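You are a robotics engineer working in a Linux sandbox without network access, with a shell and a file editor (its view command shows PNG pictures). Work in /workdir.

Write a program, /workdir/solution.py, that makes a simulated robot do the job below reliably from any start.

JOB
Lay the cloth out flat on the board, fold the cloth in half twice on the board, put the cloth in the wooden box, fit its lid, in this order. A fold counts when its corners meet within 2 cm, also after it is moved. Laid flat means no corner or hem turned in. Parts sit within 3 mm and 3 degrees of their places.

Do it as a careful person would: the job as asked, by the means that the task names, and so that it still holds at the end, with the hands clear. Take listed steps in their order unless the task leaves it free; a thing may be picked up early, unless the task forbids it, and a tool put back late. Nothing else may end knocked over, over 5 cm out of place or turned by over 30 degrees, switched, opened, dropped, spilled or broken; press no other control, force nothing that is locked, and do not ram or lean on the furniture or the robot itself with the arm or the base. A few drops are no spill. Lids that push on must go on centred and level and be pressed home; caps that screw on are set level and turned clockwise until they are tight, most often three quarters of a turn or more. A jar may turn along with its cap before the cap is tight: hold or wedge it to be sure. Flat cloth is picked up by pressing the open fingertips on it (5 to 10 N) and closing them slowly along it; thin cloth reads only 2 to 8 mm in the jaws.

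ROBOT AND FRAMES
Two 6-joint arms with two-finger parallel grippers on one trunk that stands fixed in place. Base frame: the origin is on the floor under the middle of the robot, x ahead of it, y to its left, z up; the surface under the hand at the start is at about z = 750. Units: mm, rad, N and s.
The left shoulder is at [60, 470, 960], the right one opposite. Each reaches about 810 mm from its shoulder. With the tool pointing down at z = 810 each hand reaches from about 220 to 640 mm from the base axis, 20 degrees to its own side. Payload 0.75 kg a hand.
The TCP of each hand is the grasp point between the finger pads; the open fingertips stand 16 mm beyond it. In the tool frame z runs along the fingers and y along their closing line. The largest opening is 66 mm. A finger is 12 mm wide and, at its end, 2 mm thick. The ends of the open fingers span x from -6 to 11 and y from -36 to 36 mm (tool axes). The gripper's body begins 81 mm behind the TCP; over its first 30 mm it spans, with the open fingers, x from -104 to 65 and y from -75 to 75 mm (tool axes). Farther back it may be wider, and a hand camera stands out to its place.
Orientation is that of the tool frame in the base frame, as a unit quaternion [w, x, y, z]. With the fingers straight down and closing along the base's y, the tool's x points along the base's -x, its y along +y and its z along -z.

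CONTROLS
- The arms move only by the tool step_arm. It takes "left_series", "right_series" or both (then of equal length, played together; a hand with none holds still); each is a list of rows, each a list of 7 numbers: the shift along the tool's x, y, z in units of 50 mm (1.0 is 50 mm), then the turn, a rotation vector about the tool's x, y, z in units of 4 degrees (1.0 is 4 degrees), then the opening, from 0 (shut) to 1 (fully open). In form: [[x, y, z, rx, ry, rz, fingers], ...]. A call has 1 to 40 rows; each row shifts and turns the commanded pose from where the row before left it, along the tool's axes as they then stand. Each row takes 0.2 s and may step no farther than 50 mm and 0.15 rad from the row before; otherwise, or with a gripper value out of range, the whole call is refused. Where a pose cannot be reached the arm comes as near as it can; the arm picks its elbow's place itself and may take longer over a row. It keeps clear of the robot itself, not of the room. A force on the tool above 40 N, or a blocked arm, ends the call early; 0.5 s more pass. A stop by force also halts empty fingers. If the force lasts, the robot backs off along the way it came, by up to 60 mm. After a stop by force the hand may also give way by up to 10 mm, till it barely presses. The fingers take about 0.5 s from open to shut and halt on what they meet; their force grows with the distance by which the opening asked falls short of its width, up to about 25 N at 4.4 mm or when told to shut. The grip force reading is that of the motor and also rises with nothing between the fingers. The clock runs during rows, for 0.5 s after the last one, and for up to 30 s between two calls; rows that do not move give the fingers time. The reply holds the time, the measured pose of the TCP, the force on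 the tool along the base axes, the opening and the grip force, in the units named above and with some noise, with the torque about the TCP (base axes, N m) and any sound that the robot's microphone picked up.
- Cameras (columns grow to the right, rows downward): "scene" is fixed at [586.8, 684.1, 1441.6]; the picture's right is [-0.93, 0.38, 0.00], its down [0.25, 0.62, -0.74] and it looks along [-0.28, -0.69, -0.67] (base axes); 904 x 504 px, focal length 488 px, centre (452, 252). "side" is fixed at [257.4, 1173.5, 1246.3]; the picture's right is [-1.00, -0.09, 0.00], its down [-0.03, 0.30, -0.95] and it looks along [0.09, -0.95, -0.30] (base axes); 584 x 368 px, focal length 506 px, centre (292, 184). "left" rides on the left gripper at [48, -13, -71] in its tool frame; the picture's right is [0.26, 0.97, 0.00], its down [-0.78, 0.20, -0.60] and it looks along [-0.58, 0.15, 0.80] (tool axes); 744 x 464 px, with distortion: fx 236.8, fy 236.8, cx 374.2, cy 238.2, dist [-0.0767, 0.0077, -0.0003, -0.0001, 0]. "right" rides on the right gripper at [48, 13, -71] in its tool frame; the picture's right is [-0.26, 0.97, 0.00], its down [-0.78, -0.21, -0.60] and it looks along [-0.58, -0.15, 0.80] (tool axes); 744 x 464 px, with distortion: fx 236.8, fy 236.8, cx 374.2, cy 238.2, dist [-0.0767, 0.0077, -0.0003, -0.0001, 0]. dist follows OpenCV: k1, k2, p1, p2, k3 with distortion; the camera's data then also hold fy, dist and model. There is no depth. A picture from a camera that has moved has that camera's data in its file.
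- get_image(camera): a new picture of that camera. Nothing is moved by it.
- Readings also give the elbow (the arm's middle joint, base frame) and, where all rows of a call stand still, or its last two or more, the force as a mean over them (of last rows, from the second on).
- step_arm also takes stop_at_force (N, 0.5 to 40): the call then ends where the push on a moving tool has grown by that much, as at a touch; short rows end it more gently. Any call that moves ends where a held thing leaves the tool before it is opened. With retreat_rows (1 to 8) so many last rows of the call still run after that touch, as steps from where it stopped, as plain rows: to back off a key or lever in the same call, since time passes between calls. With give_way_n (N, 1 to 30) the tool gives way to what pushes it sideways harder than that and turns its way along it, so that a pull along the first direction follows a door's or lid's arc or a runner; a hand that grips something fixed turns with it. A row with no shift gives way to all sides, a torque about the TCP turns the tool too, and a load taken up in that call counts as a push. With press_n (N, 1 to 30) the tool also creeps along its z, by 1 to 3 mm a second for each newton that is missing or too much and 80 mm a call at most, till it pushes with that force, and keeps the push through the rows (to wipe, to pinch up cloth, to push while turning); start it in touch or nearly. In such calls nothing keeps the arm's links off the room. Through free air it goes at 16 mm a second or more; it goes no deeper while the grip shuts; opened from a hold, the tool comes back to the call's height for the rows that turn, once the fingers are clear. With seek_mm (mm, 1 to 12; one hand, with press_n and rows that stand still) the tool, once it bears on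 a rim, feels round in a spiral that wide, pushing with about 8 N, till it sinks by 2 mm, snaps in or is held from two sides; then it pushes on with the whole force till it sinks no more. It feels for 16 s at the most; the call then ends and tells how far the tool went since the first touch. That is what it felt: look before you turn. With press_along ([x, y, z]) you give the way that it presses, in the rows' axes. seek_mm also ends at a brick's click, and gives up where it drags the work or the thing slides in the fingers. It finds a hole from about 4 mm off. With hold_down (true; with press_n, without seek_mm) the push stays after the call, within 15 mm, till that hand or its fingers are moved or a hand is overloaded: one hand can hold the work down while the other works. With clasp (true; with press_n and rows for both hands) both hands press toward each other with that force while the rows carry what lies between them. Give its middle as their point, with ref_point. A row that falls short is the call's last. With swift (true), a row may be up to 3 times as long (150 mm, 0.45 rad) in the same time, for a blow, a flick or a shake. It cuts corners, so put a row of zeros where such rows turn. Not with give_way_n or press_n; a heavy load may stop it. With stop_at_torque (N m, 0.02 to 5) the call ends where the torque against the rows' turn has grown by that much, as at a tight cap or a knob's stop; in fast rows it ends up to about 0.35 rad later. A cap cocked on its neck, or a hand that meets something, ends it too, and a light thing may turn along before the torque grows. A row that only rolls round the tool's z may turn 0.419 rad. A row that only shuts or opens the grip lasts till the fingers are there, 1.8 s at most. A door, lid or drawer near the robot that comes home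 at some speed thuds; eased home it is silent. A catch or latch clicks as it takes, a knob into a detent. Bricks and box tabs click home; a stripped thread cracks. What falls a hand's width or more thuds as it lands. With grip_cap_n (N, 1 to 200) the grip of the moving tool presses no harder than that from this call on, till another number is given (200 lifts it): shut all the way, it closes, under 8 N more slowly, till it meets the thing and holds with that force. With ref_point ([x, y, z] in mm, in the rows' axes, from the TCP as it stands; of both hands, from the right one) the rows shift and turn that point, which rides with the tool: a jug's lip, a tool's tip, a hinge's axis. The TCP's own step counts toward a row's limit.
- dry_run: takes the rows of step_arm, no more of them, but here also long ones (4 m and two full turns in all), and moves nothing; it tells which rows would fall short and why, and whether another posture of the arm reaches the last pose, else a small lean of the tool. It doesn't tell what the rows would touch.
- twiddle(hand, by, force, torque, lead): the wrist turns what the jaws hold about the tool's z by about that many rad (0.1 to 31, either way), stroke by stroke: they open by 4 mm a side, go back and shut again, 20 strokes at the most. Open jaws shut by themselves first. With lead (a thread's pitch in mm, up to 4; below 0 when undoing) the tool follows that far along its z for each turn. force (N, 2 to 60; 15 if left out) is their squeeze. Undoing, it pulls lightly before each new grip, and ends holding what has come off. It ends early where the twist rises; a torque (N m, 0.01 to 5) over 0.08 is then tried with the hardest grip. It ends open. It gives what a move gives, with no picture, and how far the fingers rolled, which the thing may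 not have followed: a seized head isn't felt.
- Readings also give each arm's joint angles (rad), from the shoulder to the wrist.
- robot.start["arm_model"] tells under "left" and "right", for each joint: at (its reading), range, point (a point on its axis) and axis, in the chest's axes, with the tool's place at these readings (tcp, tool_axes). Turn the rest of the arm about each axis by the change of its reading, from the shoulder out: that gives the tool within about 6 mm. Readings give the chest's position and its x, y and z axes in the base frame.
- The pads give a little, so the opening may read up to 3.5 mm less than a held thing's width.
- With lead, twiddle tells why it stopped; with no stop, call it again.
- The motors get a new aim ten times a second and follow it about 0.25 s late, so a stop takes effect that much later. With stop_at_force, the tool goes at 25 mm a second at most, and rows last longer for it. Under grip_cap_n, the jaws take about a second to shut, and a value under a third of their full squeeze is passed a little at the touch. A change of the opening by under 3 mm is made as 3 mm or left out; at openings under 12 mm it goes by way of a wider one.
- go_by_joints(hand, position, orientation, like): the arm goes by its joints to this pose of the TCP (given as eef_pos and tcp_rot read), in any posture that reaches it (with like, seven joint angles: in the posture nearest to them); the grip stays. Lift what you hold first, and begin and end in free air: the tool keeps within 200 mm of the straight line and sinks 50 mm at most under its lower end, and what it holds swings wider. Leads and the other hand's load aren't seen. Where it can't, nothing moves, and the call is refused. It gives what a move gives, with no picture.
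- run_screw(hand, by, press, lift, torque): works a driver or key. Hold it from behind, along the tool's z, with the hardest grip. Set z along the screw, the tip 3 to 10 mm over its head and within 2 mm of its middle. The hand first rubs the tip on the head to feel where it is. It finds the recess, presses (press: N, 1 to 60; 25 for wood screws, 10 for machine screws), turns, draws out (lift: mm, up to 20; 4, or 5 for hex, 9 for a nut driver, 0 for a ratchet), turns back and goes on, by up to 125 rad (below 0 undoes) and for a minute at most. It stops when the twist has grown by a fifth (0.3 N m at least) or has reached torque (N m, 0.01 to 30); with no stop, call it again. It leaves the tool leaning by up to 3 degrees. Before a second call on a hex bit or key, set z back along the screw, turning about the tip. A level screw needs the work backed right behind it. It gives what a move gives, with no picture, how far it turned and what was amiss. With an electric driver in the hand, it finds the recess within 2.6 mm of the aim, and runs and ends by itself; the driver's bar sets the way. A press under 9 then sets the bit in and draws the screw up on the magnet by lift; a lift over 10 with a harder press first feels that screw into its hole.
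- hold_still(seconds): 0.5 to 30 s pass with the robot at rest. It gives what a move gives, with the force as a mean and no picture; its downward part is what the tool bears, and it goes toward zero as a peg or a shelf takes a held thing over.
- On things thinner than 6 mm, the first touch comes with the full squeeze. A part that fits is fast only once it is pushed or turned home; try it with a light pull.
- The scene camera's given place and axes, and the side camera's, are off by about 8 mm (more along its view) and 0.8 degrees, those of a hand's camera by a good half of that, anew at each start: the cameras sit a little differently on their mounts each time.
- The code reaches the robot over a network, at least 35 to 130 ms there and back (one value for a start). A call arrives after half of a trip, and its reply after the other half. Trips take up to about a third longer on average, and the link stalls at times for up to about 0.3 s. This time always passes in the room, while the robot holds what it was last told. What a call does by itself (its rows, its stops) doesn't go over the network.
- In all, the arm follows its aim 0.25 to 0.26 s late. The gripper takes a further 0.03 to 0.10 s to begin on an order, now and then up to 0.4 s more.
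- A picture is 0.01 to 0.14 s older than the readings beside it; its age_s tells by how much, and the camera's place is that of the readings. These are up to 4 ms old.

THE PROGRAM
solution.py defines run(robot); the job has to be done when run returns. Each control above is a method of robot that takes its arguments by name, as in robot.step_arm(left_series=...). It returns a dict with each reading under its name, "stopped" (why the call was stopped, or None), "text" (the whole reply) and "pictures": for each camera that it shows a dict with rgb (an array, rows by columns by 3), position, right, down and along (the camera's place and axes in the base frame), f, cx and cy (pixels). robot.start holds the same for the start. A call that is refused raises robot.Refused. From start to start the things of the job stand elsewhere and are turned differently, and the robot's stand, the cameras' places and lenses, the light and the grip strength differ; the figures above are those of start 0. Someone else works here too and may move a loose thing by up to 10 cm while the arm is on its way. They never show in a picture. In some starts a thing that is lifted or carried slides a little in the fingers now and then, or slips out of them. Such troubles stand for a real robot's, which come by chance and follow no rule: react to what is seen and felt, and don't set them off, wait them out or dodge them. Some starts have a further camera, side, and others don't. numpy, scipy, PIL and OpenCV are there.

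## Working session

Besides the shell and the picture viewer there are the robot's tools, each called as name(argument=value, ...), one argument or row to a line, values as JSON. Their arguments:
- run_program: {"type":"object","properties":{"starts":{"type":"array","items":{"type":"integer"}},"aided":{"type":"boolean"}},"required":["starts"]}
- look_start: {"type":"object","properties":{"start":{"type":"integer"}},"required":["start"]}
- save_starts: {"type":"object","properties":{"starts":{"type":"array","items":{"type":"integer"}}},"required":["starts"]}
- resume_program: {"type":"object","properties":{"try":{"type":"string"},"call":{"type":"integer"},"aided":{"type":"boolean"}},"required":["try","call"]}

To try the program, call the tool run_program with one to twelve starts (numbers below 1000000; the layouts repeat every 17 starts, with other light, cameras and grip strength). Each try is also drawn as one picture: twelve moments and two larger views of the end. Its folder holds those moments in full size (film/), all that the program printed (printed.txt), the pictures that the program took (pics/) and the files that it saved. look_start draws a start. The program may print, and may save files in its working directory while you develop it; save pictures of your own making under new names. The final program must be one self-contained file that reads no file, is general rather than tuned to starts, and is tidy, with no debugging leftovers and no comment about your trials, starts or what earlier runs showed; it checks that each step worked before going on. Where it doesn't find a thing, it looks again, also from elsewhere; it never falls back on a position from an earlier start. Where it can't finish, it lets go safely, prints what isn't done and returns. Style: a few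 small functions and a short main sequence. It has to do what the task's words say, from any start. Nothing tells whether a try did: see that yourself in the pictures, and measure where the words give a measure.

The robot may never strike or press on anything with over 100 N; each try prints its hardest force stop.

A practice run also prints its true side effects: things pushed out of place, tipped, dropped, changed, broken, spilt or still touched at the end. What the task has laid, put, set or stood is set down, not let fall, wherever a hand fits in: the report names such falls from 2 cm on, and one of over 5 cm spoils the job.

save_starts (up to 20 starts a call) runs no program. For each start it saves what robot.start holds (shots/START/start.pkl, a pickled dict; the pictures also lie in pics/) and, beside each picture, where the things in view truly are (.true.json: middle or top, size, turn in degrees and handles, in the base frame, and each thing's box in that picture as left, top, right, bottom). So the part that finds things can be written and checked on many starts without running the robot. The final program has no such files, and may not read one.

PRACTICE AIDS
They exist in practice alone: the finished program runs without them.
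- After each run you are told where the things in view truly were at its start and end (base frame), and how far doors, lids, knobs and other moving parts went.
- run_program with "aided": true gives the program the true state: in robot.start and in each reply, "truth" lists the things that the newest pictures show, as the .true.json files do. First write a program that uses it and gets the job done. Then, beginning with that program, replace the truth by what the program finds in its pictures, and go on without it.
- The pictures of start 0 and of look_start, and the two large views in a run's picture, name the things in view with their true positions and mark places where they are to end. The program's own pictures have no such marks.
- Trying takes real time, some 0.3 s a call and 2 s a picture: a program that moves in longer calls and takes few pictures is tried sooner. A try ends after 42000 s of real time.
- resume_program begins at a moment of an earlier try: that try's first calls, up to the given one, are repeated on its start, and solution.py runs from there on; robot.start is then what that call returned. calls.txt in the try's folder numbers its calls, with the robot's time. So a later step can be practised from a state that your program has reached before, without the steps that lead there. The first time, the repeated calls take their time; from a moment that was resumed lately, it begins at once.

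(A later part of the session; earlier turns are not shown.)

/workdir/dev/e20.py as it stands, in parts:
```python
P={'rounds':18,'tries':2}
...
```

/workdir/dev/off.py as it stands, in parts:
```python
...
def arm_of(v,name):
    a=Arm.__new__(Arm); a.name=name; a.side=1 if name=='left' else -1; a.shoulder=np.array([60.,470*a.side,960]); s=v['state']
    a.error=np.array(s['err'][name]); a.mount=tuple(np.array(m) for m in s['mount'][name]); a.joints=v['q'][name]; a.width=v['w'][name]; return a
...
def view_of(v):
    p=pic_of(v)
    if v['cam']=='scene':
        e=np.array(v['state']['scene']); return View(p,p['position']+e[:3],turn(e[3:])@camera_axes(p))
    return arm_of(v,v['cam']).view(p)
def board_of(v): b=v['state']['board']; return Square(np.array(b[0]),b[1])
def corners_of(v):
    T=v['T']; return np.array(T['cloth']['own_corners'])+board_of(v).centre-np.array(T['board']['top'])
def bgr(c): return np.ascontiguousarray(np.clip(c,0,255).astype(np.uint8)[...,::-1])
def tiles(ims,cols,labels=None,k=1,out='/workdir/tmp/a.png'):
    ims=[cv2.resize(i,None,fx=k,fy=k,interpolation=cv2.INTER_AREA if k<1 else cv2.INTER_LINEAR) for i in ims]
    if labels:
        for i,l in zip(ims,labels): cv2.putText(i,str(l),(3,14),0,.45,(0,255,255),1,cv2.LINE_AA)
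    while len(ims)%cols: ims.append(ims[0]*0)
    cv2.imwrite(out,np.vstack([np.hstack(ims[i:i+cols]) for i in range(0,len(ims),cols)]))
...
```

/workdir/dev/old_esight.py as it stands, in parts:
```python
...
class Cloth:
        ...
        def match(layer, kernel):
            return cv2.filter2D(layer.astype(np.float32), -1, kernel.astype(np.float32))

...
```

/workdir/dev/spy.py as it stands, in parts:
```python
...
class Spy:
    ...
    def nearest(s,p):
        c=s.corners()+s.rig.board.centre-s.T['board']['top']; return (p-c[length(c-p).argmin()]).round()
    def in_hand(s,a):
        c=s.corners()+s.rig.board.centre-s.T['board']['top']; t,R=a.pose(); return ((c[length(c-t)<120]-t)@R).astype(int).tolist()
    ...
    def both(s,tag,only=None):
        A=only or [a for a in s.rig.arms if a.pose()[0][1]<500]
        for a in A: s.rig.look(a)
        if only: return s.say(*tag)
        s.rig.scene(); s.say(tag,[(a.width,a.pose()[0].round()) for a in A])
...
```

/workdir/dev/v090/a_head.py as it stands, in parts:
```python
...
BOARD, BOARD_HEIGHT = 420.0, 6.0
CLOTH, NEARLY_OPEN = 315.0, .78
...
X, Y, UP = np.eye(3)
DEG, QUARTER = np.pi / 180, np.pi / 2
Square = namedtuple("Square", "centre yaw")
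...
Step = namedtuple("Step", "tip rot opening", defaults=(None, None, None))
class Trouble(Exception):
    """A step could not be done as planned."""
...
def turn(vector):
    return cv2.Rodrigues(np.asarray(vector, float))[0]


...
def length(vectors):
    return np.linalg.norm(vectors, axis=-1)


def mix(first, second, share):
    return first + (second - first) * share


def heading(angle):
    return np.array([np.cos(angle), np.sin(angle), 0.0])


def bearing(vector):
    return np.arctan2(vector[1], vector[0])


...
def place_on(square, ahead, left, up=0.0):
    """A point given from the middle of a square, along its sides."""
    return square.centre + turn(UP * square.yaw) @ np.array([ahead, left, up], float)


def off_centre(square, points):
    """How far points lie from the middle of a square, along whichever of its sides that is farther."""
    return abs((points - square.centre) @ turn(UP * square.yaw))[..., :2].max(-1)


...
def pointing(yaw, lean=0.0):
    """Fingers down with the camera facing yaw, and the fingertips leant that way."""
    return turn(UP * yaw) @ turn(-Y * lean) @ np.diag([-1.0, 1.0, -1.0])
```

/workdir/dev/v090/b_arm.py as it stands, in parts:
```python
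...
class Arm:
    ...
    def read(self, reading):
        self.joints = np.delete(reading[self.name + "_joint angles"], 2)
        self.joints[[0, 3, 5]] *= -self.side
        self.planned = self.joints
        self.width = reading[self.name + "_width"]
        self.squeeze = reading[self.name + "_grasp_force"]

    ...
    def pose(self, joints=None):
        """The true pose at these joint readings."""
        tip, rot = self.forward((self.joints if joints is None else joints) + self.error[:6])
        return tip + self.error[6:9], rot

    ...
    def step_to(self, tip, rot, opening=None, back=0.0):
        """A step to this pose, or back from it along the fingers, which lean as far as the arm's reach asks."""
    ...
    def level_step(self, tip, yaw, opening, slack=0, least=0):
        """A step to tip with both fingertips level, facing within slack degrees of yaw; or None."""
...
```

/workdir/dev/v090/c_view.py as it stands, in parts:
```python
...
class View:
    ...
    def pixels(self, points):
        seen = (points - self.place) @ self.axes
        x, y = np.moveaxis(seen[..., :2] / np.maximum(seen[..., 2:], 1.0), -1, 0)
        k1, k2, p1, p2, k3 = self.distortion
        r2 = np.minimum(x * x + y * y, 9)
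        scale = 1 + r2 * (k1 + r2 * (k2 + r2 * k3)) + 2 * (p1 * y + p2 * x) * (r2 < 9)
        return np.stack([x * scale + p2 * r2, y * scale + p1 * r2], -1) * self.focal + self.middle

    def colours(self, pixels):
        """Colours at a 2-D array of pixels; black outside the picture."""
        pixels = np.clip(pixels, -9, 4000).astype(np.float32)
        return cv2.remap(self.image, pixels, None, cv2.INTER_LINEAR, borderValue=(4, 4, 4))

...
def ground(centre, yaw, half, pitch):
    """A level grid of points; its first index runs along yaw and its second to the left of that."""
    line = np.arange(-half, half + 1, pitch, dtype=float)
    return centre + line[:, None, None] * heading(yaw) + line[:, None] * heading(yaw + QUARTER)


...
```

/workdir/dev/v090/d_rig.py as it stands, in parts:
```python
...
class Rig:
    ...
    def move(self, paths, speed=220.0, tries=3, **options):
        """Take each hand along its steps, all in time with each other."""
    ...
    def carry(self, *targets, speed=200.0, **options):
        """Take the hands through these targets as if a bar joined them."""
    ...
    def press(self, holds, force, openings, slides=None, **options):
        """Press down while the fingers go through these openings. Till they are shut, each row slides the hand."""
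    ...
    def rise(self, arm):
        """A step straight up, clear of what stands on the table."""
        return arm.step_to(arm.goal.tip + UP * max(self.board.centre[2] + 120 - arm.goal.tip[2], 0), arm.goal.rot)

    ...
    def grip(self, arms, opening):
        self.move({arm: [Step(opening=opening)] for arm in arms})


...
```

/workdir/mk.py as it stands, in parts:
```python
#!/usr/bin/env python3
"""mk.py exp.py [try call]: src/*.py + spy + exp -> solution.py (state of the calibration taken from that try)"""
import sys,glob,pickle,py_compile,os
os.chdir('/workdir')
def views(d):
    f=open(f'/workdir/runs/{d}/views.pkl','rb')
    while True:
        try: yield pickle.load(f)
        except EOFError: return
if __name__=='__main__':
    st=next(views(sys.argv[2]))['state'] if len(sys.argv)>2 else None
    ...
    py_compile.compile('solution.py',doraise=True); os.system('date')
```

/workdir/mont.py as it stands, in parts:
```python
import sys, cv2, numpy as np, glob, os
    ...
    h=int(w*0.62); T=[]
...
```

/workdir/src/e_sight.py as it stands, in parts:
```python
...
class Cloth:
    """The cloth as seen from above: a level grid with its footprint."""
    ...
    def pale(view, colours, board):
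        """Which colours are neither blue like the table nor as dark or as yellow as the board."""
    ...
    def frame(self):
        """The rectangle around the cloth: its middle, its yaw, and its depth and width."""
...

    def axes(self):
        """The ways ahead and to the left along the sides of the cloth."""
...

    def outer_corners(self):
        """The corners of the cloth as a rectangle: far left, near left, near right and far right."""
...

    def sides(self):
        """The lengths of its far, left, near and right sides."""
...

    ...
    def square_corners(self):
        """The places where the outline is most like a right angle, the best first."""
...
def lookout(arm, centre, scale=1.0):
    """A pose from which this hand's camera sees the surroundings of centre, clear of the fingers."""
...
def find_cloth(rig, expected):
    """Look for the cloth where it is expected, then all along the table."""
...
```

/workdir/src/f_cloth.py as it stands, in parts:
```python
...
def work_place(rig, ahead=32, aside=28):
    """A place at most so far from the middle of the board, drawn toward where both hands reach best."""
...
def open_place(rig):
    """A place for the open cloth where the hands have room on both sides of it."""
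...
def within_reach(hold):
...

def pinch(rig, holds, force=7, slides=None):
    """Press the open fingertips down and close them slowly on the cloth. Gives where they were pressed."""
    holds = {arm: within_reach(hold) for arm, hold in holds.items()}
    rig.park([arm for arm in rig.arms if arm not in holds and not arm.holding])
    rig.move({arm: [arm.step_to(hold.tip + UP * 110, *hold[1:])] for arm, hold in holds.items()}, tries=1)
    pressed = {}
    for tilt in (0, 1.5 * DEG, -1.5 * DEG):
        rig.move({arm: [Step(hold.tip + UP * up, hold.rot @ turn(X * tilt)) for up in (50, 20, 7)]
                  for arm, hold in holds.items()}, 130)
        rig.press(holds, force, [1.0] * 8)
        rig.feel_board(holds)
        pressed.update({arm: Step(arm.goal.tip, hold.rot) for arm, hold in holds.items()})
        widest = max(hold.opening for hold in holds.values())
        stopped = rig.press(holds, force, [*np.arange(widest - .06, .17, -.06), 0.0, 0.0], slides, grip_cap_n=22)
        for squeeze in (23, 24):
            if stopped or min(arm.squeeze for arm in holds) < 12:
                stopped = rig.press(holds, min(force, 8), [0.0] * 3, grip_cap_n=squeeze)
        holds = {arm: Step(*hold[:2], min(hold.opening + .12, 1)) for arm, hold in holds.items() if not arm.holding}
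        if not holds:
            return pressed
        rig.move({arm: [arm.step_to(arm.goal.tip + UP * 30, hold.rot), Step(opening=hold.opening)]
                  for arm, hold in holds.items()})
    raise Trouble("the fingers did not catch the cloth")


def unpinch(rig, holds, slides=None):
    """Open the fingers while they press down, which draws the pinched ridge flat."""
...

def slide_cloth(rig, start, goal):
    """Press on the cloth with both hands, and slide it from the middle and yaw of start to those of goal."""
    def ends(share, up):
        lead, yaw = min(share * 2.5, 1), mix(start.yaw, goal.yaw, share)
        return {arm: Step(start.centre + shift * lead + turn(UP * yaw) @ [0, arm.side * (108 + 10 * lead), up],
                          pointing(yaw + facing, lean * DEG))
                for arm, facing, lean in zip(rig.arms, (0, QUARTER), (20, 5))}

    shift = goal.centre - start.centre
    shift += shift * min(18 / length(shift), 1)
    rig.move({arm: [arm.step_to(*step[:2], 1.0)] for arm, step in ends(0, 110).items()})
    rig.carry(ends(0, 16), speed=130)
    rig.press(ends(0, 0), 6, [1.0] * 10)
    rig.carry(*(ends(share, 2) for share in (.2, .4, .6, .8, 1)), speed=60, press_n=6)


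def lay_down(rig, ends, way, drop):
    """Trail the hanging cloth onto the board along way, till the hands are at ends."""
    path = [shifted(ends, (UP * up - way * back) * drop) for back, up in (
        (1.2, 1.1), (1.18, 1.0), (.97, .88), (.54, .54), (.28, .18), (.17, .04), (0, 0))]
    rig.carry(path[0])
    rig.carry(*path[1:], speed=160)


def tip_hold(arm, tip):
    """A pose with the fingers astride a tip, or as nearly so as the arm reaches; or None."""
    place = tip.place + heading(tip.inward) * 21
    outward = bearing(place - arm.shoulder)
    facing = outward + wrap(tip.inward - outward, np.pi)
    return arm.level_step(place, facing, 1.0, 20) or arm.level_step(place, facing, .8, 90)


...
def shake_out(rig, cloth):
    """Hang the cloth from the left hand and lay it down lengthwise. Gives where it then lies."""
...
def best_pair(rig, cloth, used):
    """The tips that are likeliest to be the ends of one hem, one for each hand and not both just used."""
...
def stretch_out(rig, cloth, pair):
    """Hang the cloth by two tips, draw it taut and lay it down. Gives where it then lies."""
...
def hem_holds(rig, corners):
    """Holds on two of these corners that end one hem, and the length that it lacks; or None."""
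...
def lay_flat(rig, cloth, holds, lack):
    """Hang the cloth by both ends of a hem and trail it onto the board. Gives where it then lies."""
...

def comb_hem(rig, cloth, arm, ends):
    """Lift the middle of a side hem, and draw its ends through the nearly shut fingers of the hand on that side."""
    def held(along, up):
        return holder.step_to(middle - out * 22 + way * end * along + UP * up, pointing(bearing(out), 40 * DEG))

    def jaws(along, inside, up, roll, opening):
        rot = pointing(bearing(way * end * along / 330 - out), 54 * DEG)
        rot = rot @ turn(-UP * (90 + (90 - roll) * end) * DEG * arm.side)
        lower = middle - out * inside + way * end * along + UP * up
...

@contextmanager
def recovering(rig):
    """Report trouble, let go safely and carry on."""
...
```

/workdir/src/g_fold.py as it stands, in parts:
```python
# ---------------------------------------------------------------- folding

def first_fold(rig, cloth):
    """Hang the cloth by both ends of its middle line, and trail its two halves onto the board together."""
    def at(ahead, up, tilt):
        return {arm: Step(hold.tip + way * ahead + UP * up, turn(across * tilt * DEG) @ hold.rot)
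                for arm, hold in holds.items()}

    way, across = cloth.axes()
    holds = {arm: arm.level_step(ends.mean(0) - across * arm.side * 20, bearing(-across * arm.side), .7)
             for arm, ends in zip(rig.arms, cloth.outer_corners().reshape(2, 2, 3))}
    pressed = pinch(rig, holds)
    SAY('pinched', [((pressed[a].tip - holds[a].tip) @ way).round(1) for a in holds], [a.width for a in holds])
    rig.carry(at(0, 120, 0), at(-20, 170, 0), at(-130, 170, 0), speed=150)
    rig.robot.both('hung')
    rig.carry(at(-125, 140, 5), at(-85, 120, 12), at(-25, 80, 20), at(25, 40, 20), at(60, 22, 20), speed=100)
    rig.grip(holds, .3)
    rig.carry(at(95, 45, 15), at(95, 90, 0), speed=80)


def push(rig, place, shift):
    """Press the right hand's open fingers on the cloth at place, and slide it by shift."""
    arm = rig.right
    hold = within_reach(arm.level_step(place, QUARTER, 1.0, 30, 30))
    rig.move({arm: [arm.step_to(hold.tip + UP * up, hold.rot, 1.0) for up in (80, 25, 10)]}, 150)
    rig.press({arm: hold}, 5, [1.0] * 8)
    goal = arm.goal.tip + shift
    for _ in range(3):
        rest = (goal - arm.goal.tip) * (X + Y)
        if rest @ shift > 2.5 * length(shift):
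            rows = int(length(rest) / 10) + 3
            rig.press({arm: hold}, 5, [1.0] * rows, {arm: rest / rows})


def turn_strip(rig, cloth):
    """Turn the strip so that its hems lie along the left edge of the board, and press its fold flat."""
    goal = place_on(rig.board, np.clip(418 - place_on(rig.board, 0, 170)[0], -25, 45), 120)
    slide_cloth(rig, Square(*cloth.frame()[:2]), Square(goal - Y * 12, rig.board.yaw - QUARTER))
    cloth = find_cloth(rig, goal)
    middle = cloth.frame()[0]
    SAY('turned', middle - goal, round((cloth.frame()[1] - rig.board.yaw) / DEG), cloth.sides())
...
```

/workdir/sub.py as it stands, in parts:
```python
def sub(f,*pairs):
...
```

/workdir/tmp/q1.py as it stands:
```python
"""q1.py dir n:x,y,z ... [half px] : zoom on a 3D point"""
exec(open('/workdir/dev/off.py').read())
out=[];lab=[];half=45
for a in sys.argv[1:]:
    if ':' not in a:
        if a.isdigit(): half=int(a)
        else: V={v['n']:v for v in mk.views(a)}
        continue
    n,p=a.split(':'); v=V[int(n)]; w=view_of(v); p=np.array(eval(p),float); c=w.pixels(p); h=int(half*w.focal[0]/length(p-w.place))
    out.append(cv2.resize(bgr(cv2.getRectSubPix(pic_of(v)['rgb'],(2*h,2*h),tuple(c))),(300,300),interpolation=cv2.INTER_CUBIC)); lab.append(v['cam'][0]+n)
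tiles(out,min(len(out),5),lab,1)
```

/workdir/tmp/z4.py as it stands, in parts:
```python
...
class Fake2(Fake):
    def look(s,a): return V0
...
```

View /workdir/tmp/a.png

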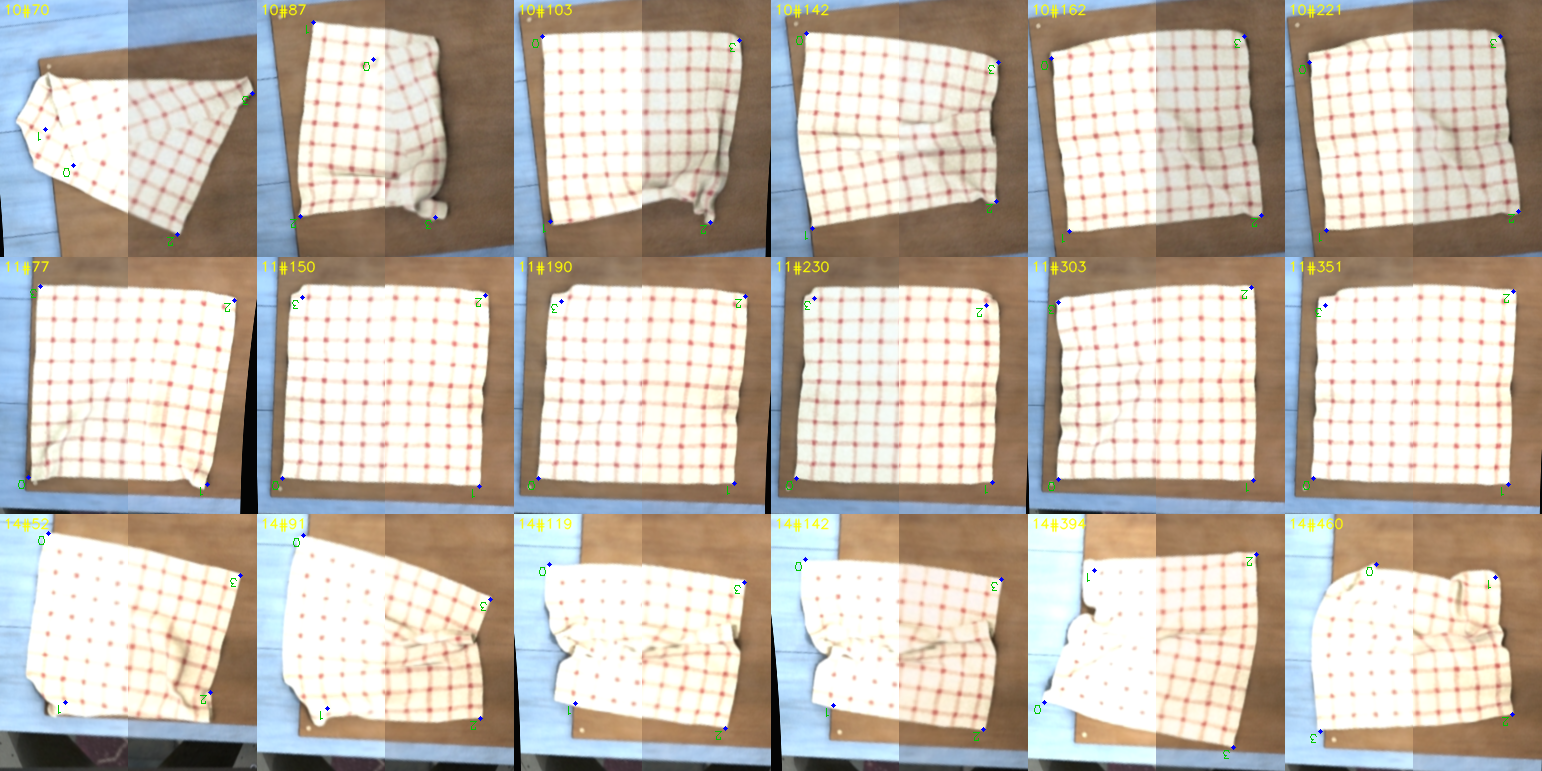

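```bash
cd /workdir && for s in 10 11; do grep 'flat? 0.[7-9]' runs/091_start$s/printed.txt | sed -E 's/ t=.*flat\?//; s/ \[\[.*//; s/\. +/ /g; s/\] [0-9]+ \[0.*/]/; s/\[[^]]*\] //; s/\[ */[/; s/\.\]/]/' | head -22 | paste -sd' '; done; python3 - <<'E'
import re
L=open('/workdir/runs/091_start10/printed.txt').read().split('\n')
print([ (re.match(r'#(\d+)',l).group(1)) for l in L if ' bit ' in l][6:14])
E
```

```text
#103 0.86 [2 5 0 11] #142 0.85 [1 5 4 13] #146 0.85 [3 5 1 13] #162 0.94 [4 3 2 12] #201 0.85 [4 6 4 13] #205 0.86 [2 4 2 12] #221 0.94 [4 3 2 14] #260 0.83 [3 3 4 15] #264 0.83 [3 2 5 13] #280 0.96 [3 5 2 12] #319 0.86 [3 4 2 14] #335 0.97 [6 4 4 10] #366 0.88 [2 5 4 13] #370 0.88 [2 4 4 13] #386 0.97 [3 3 6 11] #417 0.89 [1 2 5 12] #433 0.97 [2 4 7 12] #464 0.88 [2 4 7 14] #480 0.96 [2 3 7 12] #519 0.86 [2 4 5 13] #535 0.98 [4 4 2 12] #566 0.87 [4 3 5 12]
#77 0.94 [4 2 10 8] #110 0.84 [3 6 7 6] #132 0.76 [6 8 1 9] #150 0.98 [16 3 2 8] #172 0.87 [9 4 3 11] #190 0.98 [18 2 4 8] #212 0.84 [14 3 3 10] #230 0.97 [11 4 4 14] #263 0.88 [4 4 9 6] #285 0.73 [12 6 4 6] #303 0.94 [5 1 3 6] #333 0.83 [9 5 4 8] #351 0.98 [13 5 3 6] #373 0.85 [10 7 3 8] #391 0.99 [7 3 4 5]
['303', '311', '358', '409', '456', '503', '511', '558']
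```

```bash
cd /workdir
for s in 3 6; do n=$(grep -m1 'stopped in row' runs/091_start$s/log.txt | cut -d' ' -f1); ./lg 091_start$s $((n-1)) $n | cut -c1-200; done; grep -h -A1 'stopped in row' runs/091_start[07]/log.txt | cut -c1-200
```

```text
37 spread/stretch_out/pinch/press t=73.1 
 l [332.4 252.5 745.3] e=[1. -1.2 -14.8] F=[-5.0, 3.1, 20.1] w=64.2 g=0.1 lean=6 tilt=0.1 face=-75
 r [369.2 -117. 748.8] e=[0.6 -1.7 -11.3] F=[-1.7, -3.8, 12.3] w=65.9 g=0.1 lean=6 tilt=-0.2 face=99
38 spread/stretch_out/pinch/press t=75.8 stopped in row 7 (left hand): the held thing left the tool; the commanded pose is now the measured one
 l [333.7 254. 745.3] e=[1.3 1.4 -0. ] F=[-0.7, 1.0, 6.9] w=38.2 g=1.4 lean=6 tilt=0.3 face=-75
 r [367.9 -115.5 751.6] e=[-1.3 1.5 2.8] F=[-2.4, -1.9, -0.5] w=38.2 g=0.0 lean=6 tilt=0.0 face=99
100 go_by_joints spread/comb_corners/slide_cloth/carry/anchor t=240.5 
 r [440.2 -175.8 755.8] e=[-1. 0.1 -0.1] F=[-0.2, -0.3, 1.7] w=66.1 g=0.0 lean=5 tilt=-0.2 face=97
101 spread/comb_corners/slide_cloth/carry t=242.6 stopped in row 8 (left hand): the force on the tool passed its limit at 42 N (the readings are from after the stop); the commanded pose is now the mea
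 l [465.4 31.1 757. ] e=[-79.2 97.5 2.6] F=[2.4, -2.7, 0.9] w=65.9 g=0.2 lean=21 tilt=-0.8 face=-18
 r [405.6 -173.3 758.4] e=[97. -107. 3.9] F=[-4.1, -3.5, 1.6] w=66.1 g=0.0 lean=7 tilt=-1.7 face=70
## TROUBLE [65.9, 66.1]
292  put_lid_on/press t=636.3 stopped in row 4 (right hand): the force on the tool passed its limit at 42 N (the readings are from after the stop); the commanded pose is now the measured one
     r [ 298.7 -418.6  795.1] e=[ 1.  -0.   0.2] F=[-1.4, 0.5, 7.2] w=26.4 g=24.5 lean=6 tilt=0.3 face=-46
--
248  stow/pinch/press t=516.7 stopped in row 9 (right hand): the held thing left the tool; the commanded pose is now the measured one
     r [431.3 -52.7 756.2] e=[ 2.8 -2.8  2.8] F=[-4.3, -6.1, -0.1] w=28.7 g=0.4 lean=6 tilt=-0.2 face=51
--
289  put_lid_on/press t=589.2 stopped in row 4 (right hand): the force on the tool passed its limit at 46 N (the readings are from after the stop); the commanded pose is now the measured one
     r [ 285.  -414.7  802. ] e=[ 0.6 -0.2  0.2] F=[-1.0, 0.5, 4.3] w=26.2 g=32.5 lean=6 tilt=0.4 face=-45
```

```bash
cd /workdir && n=$(grep -m1 'passed its limit' runs/091_start3/log.txt | cut -d' ' -f1); ./lg 091_start3 $((n-1)) $n | cut -c1-170; python3 tmp/q1.py 091_start7 70 $(grep -n 'pic right' runs/091_start7/log.txt | grep -E 'stow|look_down' | sed -E 's/^[0-9]+:([0-9]+) .*/\1/' | awk '$1>243' | head -1):430,-52,765 130 243:370,-110,760 $(grep 'pic right look_down' runs/091_start7/log.txt | cut -d' ' -f1 | sed -n 2p):283,-415,765 091_start3 236:390,-200,755 $(grep 'pic right look_down' runs/091_start3/log.txt | cut -d' ' -f1 | sed -n 2p):360,-490,760
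```

```text
114 spread/comb_corners/comb_hem t=245.9 
 l [371.4 76. 796. ] e=[0.5 -1. 1.5] F=[1.2, -1.6, 2.5] w=53.2 g=0.0 lean=32 tilt=-37.9 face=-53
 NEAR 38
115 spread/comb_corners/comb_hem t=248.0 stopped in row 8 (left hand): the force on the tool passed its limit at 48 N (the readings are from after the stop); the commande
 l [377.8 49. 774.8] e=[1.8 45.8 0.3] F=[-2.1, 4.4, 7.3] w=51.7 g=0.0 lean=30 tilt=-39.2 face=-50
 NEAR 17
## TROUBLE [51.7, 2.7]
```

View /workdir/tmp/a.png

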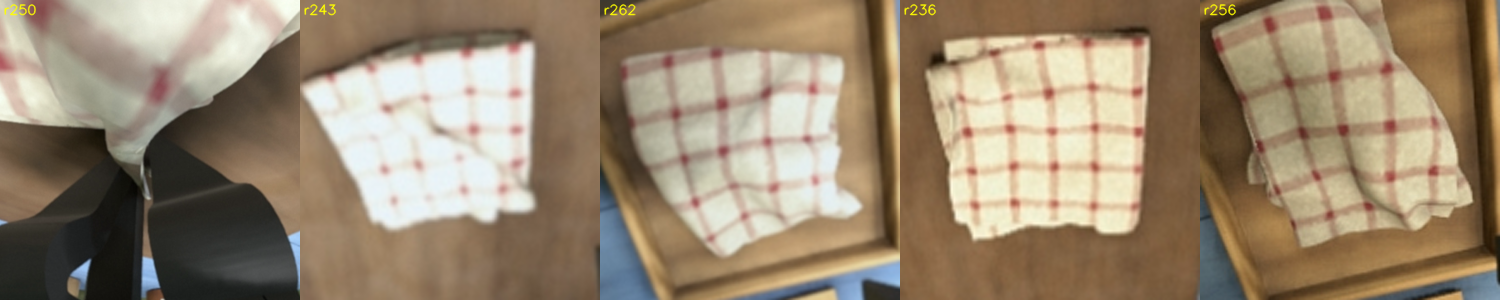

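```bash
cd /workdir && cat > tmp/q4.py <<'E'
exec(open('/workdir/dev/off.py').read())
import re
out=[];lab=[]
for d in sorted(glob.glob(f'/workdir/runs/{sys.argv[1]}_*')):
    H=[int(re.match(r'#(\d+)',l).group(1)) for l in open(d+'/printed.txt') if ' held ' in l and l[0]=='#']
    if not H: continue
    for v in mk.views(d.split('/')[-1]):
        if v['n'] in H:
            a=arm_of(v,'left' if v['cam']=='right' else 'right'); t,R=a.pose(); V=view_of(v); g=ground(np.zeros(3),0,60,.6)[...,[1,2,0]]
            col=V.colours(V.pixels(t+g@R.T)); m=Cloth.pale(V,col,board_of(v)); im=bgr(col); im[m&~ndimage.binary_erosion(m)]=(0,255,0)
            for c in (corners_of(v)-t)@R: cv2.circle(im,(int((c[0]+60)/.6),int((c[2]+60)/.6)),2,(0,0,255),-1)
            cv2.circle(im,(100,100),2,(255,0,255),-1); out.append(im); lab.append(d.split('start')[1]+'#'+str(v['n']))
tiles(out,min(7,len(out)),lab,1)
E
python3 tmp/q4.py 091; grep -E 'lower|folded' runs/091_start{7,3}/printed.txt | sed -E 's/.*real=[0-9]+//; s/, /,/g'
```

```text
 lower [-2.  0.] 2.4 [[333,163,923],[530,121,760],[534,119,756],[329,152,925]] open=0.33 top=931.0
 folded OFF [3,4,8,17,18,21] [[516,136,756],[528,122,759],[531,120,756],[527,124,762]] open=0.25 top=794.0
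 lower [ 5. -0.] 4.0 [[548,35,758],[360,84,915],[349,68,923],[540,34,751]] open=0.32 top=925.0
 folded OFF [7,11,11,15,16,21] [[542,36,757],[538,46,762],[551,29,757],[537,35,751]] open=0.26 top=778.0
```

View /workdir/tmp/a.png

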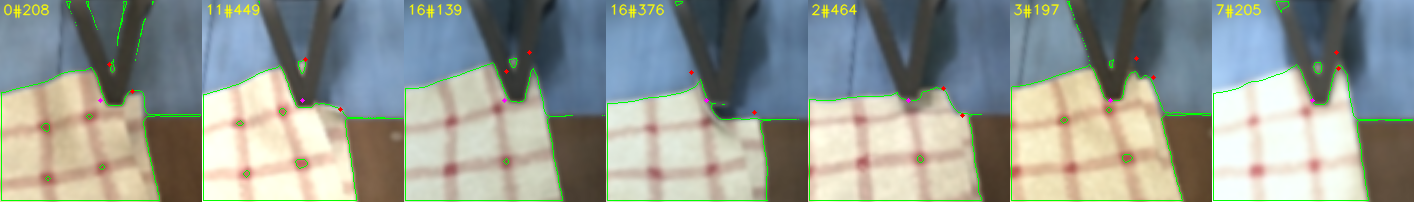

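```bash
cd /workdir && cp -r src dev/v091 && grep -A14 'def slide_cloth' dev/v080/f_cloth.py | sed -n 3,8p && python3 - <<'E'
from sub import sub
F='src/f_cloth.py'
sub(F,'''                          pointing(yaw + facing, lean * DEG))
                for arm, facing, lean in zip(rig.arms, (0, QUARTER), (20, 5))}''','''                          pointing(yaw + facing, lean * DEG))
                for arm, facing, lean in zip(rig.arms, (-QUARTER, 0), (5, 20))}''',
'''def lay_down(''','''def push(rig, pushes, opening=1.0):
    """Press each hand on the cloth at its place, and slide it by its shift."""
    holds = {arm: within_reach(arm.level_step(place, -arm.side * QUARTER, opening, 30, 30))
             for arm, (place, _) in pushes.items()}
    rig.move({arm: [arm.step_to(hold.tip + UP * up, *hold[1:]) for up in (80, 25, 10)] for arm, hold in holds.items()})
    rig.press(holds, 5, [opening] * 8)
    goals = {arm: arm.goal.tip + shift for arm, (_, shift) in pushes.items()}
    for _ in range(3):
        rests = {arm: (goal - arm.goal.tip) * (X + Y) for arm, goal in goals.items()}
        if any(rests[arm] @ shift > 2.5 * length(shift) for arm, (_, shift) in pushes.items()):
            rows = int(max(map(length, rests.values())) / 10) + 3
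            rig.press(holds, 5, [opening] * rows, {arm: rest / rows for arm, rest in rests.items()})


def lay_down(''',
'''def pinch(rig''','''def on_ground(board, hold):
    """A hold, tilted where only one of its fingers comes down on the board."""
    span = hold.opening * 66
    first, second = off_centre(board, hold.tip + np.outer((-.5, .5), hold.rot[:, 1] * span)) > BOARD / 2
    return Step(hold.tip, hold.rot @ turn(X * (int(second) - int(first)) * BOARD_HEIGHT / span), hold.opening)


def pinch(rig''',
'Step(hold.tip + UP * up, hold.rot @ turn(X * tilt)) for up in (50, 20, 7)]','Step(hold.tip + UP * up, on_ground(rig.board, hold).rot @ turn(X * tilt)) for up in (50, 20, 7)]',
('def comb_hem(','@contextmanager'),
'''class Hem:
    """A side hem, pinched up by the other hand so that the hand on its side can get it between its fingers."""

    def __init__(self, rig, cloth, arm, middle, inset):
        self.rig, self.arm, self.holder, self.inset = rig, arm, rig.arms[arm is rig.left], inset
        self.way, self.out = cloth.axes() * [[1], [arm.side]]
        self.place = middle + self.out * cloth.at(cloth.mask, middle + np.arange(220)[:, None] * self.out).sum()
        self.hold = self.holder.level_step(self.place - self.out * inset, bearing(self.out), .66, 10, 6)
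        pinch(rig, {self.holder: self.hold})

    def held(self, along, up):
        return self.holder.step_to(self.place - self.out * (self.inset + 3) + self.way * along + UP * up,
                                   pointing(bearing(self.out), 40 * DEG))

    def jaws(self, along, inside, up, roll, opening, slant=0):
        """The pose with the lower fingertip there. The hand is rolled and slanted ahead by so many degrees."""
        rot = sideways(self.arm, bearing(self.way) + slant * DEG * self.arm.side, 54, roll)
        lower = self.place - self.out * inside + self.way * along + UP * up
        return self.arm.step_to(*over_finger(lower, rot, opening))

    def enter(self, end, inside, slant):
        """Lift the hem, reach under it and gather its far (end 1) or near (end -1) part between the fingers."""
        rig, arm, holder, jaws = self.rig, self.arm, self.holder, self.jaws
        rig.move({holder: [self.held(0, 58)]})
        rig.move({arm: [jaws(10 * end, -40, up, 40 * end, .8) for up in (100, 25)]})
        rig.move({arm: [jaws(10 * end, -25, 9, 40 * end, .8), Step(), jaws(10 * end, inside - 10, 7, 40 * end, .8)]}, 80)
        rig.move({holder: [self.held(0, 46), self.held(0, 34)],
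                  arm: [jaws(30 * end, inside - 4, 12, 25 * end, .55, slant * end / 2),
                        jaws(50 * end, inside, 16, 10 * end, .2, slant * end)]}, 60)


def sideways(arm, yaw, lean, roll=0):
    """A hand pointing across yaw from its own side, one finger above the other, and rolled forward; in degrees."""
    return pointing(yaw - arm.side * QUARTER, lean * DEG) @ turn(-UP * arm.side * (90 + roll) * DEG)


def over_finger(lower, rot, opening):
    """The step that brings the lower fingertip to this place."""
    return Step(lower + rot[:, 1] * np.sign(rot[2, 1]) * opening * 33, rot, opening)


def comb_hem(rig, cloth, arm, ends):
    """Draw these ends of a side hem through the nearly shut fingers, which opens corners that are turned in."""
    hem = Hem(rig, cloth, arm, cloth.frame()[0], 19)
    SAY('DO comb', arm.name[0], ends, hem.holder.width)
    for end in ends:
        hem.enter(end, 44, 9)
        rig.move({arm: [Step(opening=P['gap']), Step(), Step()]}, grip_cap_n=200)
        SAY('bit', arm.width, arm.squeeze)
        if arm.squeeze < 8:
            rig.move({hem.holder: [hem.held(-end * back, 25) for back in (5, 20, 35)],
                      arm: [hem.jaws(end * along, inside, 14, 0, P['gap'], end * slant)
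                            for along, inside, slant in P['path']]}, 60)
        rig.move({arm: [Step(opening=.5), arm.step_to(arm.goal.tip + hem.out * 86 + UP * 70, arm.goal.rot)]})
    rig.move({hem.holder: [Step(hem.hold.tip + UP * 10, hem.hold.rot)]}, 100)
    unpinch(rig, {hem.holder: hem.hold})


def stretch_hem(rig, cloth, side):
    """Press on both ends of the far, left, near or right hem (side 0 to 3), and draw its pleats out."""
    corners = cloth.outer_corners()
    first, second = corners[[(0, 3), (0, 1), (1, 2), (2, 3)][side], :]
    way, lack = heading(bearing(first - second)), CLOTH + 6 - length(first - second)
    inward = np.cross(UP, way) * np.sign(np.cross(UP, way) @ (corners.mean(0) - first))
    SAY('DO pull', side, round(lack))
    push(rig, {arm: (corner + inward * 24 - way * arm.side * 42, way * arm.side * lack / 2)
               for arm, corner in zip(rig.arms, (first, second))}, .1)


def turned_in(cloth):
    """For each outer corner of the open cloth, whether it is blunt or one of its hems is short."""
    short = cloth.sides() < CLOTH - 15
    return (length(cloth.cells - cloth.outer_corners()[:, None]).min(1) > 9) | short | np.roll(short, -1)


def lies_flat(cloth):
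    """Whether the cloth is a full square with four sharp corners."""
    SAY('flat?', round(cloth.share, 2), *([cloth.sides().round(), length(cloth.cells - cloth.outer_corners()[:, None]).min(1).round()] if cloth.share > .7 else []))
    return cloth.share > .95 and not turned_in(cloth).any()


def attempt(rig, action, cloth, *arguments):
    """Try an action on the cloth. Gives the cloth as it then lies."""
    with recovering(rig):
        action(rig, cloth, *arguments)
    cloth = find_cloth(rig, cloth.cells.mean(0))
    rig.robot.t and lies_flat(cloth)
    return cloth


def bring(rig, cloth, goal, slack):
    """Slide the cloth till it lies square to the board, within slack of goal. Gives it as it then lies."""
    for _ in range(3):
        middle, yaw, _ = cloth.frame()
        if length(goal - middle) > slack or abs(yaw - rig.board.yaw) > slack / 2 * DEG:
            cloth = attempt(rig, slide_cloth, cloth, goal)
    return cloth


def tidy(rig, cloth):
    """Comb out the corners that are turned in, and stretch the hems. Gives the cloth as it then lies."""
    for arm, corners, side in ((rig.right, [3, 2], 3), (rig.left, [0, 1], 1)):
        if turned_in(cloth)[corners].any():
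            goal = open_place(rig)
            goal[1] = goal[1] if arm is rig.right else np.clip(cloth.frame()[0][1], work_place(rig)[1], -10)
            cloth = bring(rig, cloth, goal, 22)
            cloth = attempt(rig, comb_hem, cloth, arm, np.array([1, -1])[turned_in(cloth)[corners]])
            cloth = attempt(rig, stretch_hem, cloth, side)
    for side in range(4):
        if cloth.sides()[side] < CLOTH - 10:
            cloth = attempt(rig, stretch_hem, cloth, side)
    return cloth


def spread(rig):
    """Shake, stretch and comb the cloth till it lies flat on the board."""
    place, used, shares = place_on(rig.board, 0, 300), np.zeros((1, 3)), []
    for _ in range(P['rounds']):
        with recovering(rig):
            cloth = find_cloth(rig, place)
            place, shares = cloth.cells.mean(0), [*shares, cloth.share]
            for again in range(4):
                if rig.robot.t > P['until']: raise SystemError
                if cloth.share > NEARLY_OPEN and not lies_flat(cloth):
                    if again:
                        cloth = attempt(rig, slide_cloth, bring(rig, cloth, work_place(rig), 50), work_place(rig), QUARTER)
                    cloth = tidy(rig, cloth)
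            if lies_flat(cloth):
                cloth = bring(rig, cloth, work_place(rig, 25, 25), 14)
                if lies_flat(cloth) and off_centre(rig.board, cloth.outer_corners()).max() < BOARD / 2 - 4:
                    return cloth
                continue
            stuck = len(shares) > 4 and max(shares[-3:]) < min(max(shares[:-3]) + .05, NEARLY_OPEN)
            hem, pair = hem_holds(rig, cloth.square_corners()), best_pair(rig, cloth, used)
            if stuck or np.ptp(cloth.cells, axis=0).max() < 240 or not (hem or pair):
                place, shares = shake_out(rig, cloth), []
            else:
                place = lay_flat(rig, cloth, *hem) if hem else stretch_out(rig, cloth, pair)
        used = np.array([arm.goal.tip for arm in rig.arms])
    raise Trouble("the cloth does not come to lie flat")


''',
('def slide_cloth(','    def ends(share, up)'),'''def slide_cloth(rig, cloth, goal, angle=0.0):
    """Press on the cloth with both hands, and slide it to goal, square to the board or turned on by an angle."""
''','mix(start.yaw, goal.yaw, share)','mix(start.yaw, rig.board.yaw + angle, share)',
'''    shift = goal.centre - start.centre
    shift += shift * min(18 / length(shift), 1)
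''','''    start = Square(*cloth.frame()[:2])
    shift = goal - start.centre
    shift += shift * min((6 if angle else 16) / length(shift), 1)
    SAY('DO turn' if angle else 'DO slide', shift.round(), round((start.yaw - rig.board.yaw) / DEG))
''','heading(tip.inward) * 21',"heading(tip.inward) * P['depth']")
open('src/g_fold.py','w').write('''# ---------------------------------------------------------------- folding

def take_at_edge(rig, corner, pusher, overhang):
    """Push the near left corner out over the edge of the board, and take it by its faces with the left hand."""
    def jaws(inside, up, opening, lean=60):
        return over_finger(edge - across * inside + UP * up, sideways(arm, rig.board.yaw, lean), opening)

    arm, (way, across, _) = rig.left, turn(UP * rig.board.yaw).T
    lack = BOARD / 2 + overhang - (corner - rig.board.centre) @ across
    edge = corner + way * 50 + across * (lack - overhang)
    SAY('lack', round(lack))
    push(rig, {pusher: (edge - across * (45 + max(lack, 0)), across * lack)})
    rig.move({arm: [rig.rise(arm), jaws(-50, 70, 1.0)]})
    rig.move({arm: [jaws(-38, up, 1.0) for up in (20, -2)]}, 100)
    rig.press({arm: arm.goal}, 2, [1.0] * 6)
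    rig.press({arm: arm.goal}, 2, [1.0] * 8, {arm: -across * 5})
    rig.robot.both(('at edge', arm.pose()[0] - jaws(0, -6, 1.0).tip), [arm])
    rig.move({arm: [jaws(0, 4, 1.0), jaws(1, 10, .9), jaws(2, 12, .6, 57), jaws(3, 14, .15, 54)]}, 50)
    shut_on_cloth(rig, arm)


def shut_on_cloth(rig, arm):
    rig.move({arm: [Step(opening=0.0), Step(), Step()]}, grip_cap_n=10)
    rig.robot.both(('gripped', arm.width), [arm])
    if not arm.holding:
        raise Trouble(f"the {arm.name} hand missed its corner")


def take_from_hem(rig, cloth):
    """Take the near right corner by its faces with the right hand, while the left one holds its hem up."""
    (left, right), (way, across) = rig.arms, cloth.axes()
    hem = Hem(rig, cloth, right, cloth.outer_corners()[2] + way * P['d'] + across * 60, 32)
    hem.place += way * 25
    hem.enter(-1, P['inside'], 0)
    shut_on_cloth(rig, right)
    rig.move({left: [Step(hem.hold.tip + UP * 10 - way * 10, hem.hold.rot)],
              right: [hem.jaws(-85, P['inside'], 14, 0, 0.0)]}, 80)
    unpinch(rig, {left: hem.hold})
    rig.move({left: [rig.rise(left)], right: [hem.jaws(-105, P['inside'] + 15, 14, 0, 0.0)]})


def held_corner(rig, arm, view):
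    """How far the corner in these fingers lies to their side and behind their tips, as the other hand sees it."""
    tip, rot = arm.pose()
    plane = ground(np.zeros(3), 0, 80, 1)[..., (1, 2, 0)]
    pale = Cloth.pale(view, view.colours(view.pixels(tip + plane @ rot.T)), rig.board)
    pale = ndimage.binary_fill_holes(ndimage.binary_opening(pale, np.ones((5, 5))))
    finger = plane[ndimage.binary_closing(pale, np.ones((1, 31))) & ~pale & (length(plane) < 22)]
    if not len(finger):
        raise Trouble(f"the corner in the {arm.name} hand is not in view")
    end = finger[finger[:, 2] > finger[:, 2].max() - 4].mean(0)
    SAY('held', (plane[pale][(plane[pale] @ (X - UP)).argmax()] - end)[::2].round(), end[::2].round(), rig.robot.in_hand(arm))
    return (plane[pale][(plane[pale] @ (X - UP)).argmax()] - end)[::2]


def lower_corner(rig, arm, way):
    """The far corner of the cloth's lower half, as the hand sees it that carries the upper half."""
    part = Cloth([rig.look(arm)], arm.goal.tip + way * 110, rig.board, 100)
    SAY('lower', rig.robot.nearest(part.corner(way, np.cross(UP, way) * arm.side))[:2])
    return part.corner(way, np.cross(UP, way) * arm.side)


def carry_over(rig, held, follow=lambda step, roll: {}):
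    """Roll the hands over with the corners that they hold, to just above the far corners. Gives their last poses."""
    def poses(places, on, up, roll):
        steps = {arm: Step(place + way * on + UP * up, sideways(arm, yaw, 54 + 24 * np.sin(roll * DEG) ** 2, roll))
                 for arm, place in places.items()}
        return {**steps, **follow(steps[rig.left], roll)}

    yaw, (way, across, _) = rig.board.yaw, turn(UP * rig.board.yaw).T
    span = CLOTH - 10 + sum(ahead for _, ahead in held.values())
    places = {arm: rig.left.goal.tip - UP * 18 - across * span * (arm is rig.right) for arm in held}
    rig.carry(*(poses(places, *point) for point in (
        (0, 55, 25), (5, 105, 55), (15, 135, 85), (75, 110, 120), (115, 80, 165))), speed=120)
    rig.robot.both('top')
    places = {arm: lower_corner(rig, arm, way) - way * aside + across * arm.side * ahead
              for arm, (aside, ahead) in held.items()}
    rig.carry(poses(places, -20, 45, 175), poses(places, -6, 22, 180), speed=100)
    return {arm: poses(places, 0, 15, 180)[arm] for arm in held}


def set_corners_down(rig, ends):
    """Open the fingers a little at these poses, and draw them out to the side."""
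    rig.move({arm: [end] for arm, end in ends.items()}, 40)
    rig.robot.both(('laid', [arm.pose()[0] - end.tip for arm, end in ends.items()]))
    rig.move({arm: [Step(end.tip - end.rot[:, 1] * 5 * arm.side, end.rot, .2), Step(), Step()]
              for arm, end in ends.items()}, grip_cap_n=200)
    rig.move({arm: [arm.step_to(end.tip - heading(bearing(end.rot[:, 2])) * out + UP * up, end.rot)
                    for out, up in ((25, 2), (50, 12), (55, 70))] for arm, end in ends.items()}, 60)


def first_fold(rig, cloth):
    """Take both near corners by their faces, and carry them over to the far ones."""
    left, right = rig.arms
    goal = place_on(rig.board, 0, max(75, -55 - rig.board.centre[1]))
    take_from_hem(rig, bring(rig, cloth, np.r_[425, goal[1:]], 12))
    rig.move({left: [lookout(left, right.goal.tip + Y * 90, .6), Step()]})
    view, (way, across, _) = rig.look(left), turn(UP * rig.board.yaw).T
    held = {right: held_corner(rig, right, view)}
    rig.move({left: [lookout(left, right.goal.tip + Y * 270, .6), Step()]})
    take_at_edge(rig, Cloth([rig.look(left)], right.goal.tip + Y * 270, rig.board, 120).corner(-way, across), left, 18)
    held[left] = held_corner(rig, left, rig.look(right))
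    set_corners_down(rig, carry_over(rig, held))


def turn_strip(rig, cloth):
    """Turn the strip so that its hems lie along the left edge of the board, and press its fold flat."""
    goal = place_on(rig.board, np.clip(418 - place_on(rig.board, 0, 170)[0], -25, 45), 125)
    cloth = attempt(rig, slide_cloth, cloth, np.minimum(goal, (415, 40, np.inf)), QUARTER)
    near, far = cloth.outer_corners()[2:] + Y * 6
    holds = filter(None, (rig.right.level_step(mix(near, far, share), bearing(far - near) + QUARTER, 1.0)
                          for share in (.135, .237, .446, .554, .763, .865)))
    rig.move({rig.right: [Step(hold.tip + UP * up, *hold[1:]) for hold in holds for up in (45, 15, -9, -9, 45)]}, 150)
    push(rig, {rig.right: (cloth.frame()[0], goal - cloth.frame()[0])})
    return goal


def second_fold(rig, cloth):
    """Carry the near end of the strip over to its far end."""
    def follow(step, roll):
        return {right: Step(step.tip + across * span + UP * roll / 12 + way * (lead * np.cos(roll * DEG) - roll / 7), hold.rot)}

    (left, right), (way, across) = rig.arms, cloth.axes()
    take_at_edge(rig, cloth.outer_corners()[1], right, 22)
    rig.move({right: [rig.rise(right), lookout(right, left.goal.tip - across * 30, .55), Step()]})
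    view = rig.look(right)
    held = {left: held_corner(rig, left, view)}
    corner = Cloth([view], left.goal.tip, rig.board, 170).corner(-way, -across)
    hold = right.level_step(corner + way * 18 + across * 20, bearing(across), .72, 20, 30)
    pinch(rig, {right: hold}, 10, {right: 2 * way})
    lead, span = np.array([way, across]) @ (right.goal.tip - left.goal.tip)
    ends = carry_over(rig, held, follow)
    rig.grip([right], 1.0)
    rig.move({right: [right.step_to(right.goal.tip + way * on + UP * up, hold.rot, opening) for on, up, opening in (
        (0, 35, 1.0), (-30, 35, .1), (-30, -18, .1), (20, -19, .1), (55, -21, .1), (35, 25, .1))]}, 80)
    set_corners_down(rig, ends)


''')
E
python3 - <<'E'
exec(open('/workdir/dev/off.py').read())
class A: side=1
for A.side in (1,-1): print(sideways(A,0,54,180)[:,1]*-A.side, sideways(A,0,54,0)[:,0])
h=Step(np.array([0,205.,0]),pointing(0),.7); r=on_ground(Square(np.zeros(3),0),h).rot; print(r[:,1]*23)
E
```

```text
    def ends(share, up):
        lead, yaw = min(share * 2.5, 1), mix(start.yaw, goal.yaw, share)
        return {arm: Step(start.centre + shift * lead + turn(UP * yaw) @ [0, arm.side * (108 + 10 * lead), up],
                          pointing(yaw + facing, lean * DEG))
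                for arm, facing, lean in zip(rig.arms, (-QUARTER, 0), (5, 20))}

[ 0.   0.6 -0.8] [-1. -0. -0.]
[ 0.  -0.6 -0.8] [-1.  0. -0.]
[ 0.  22.8 -3. ]
```

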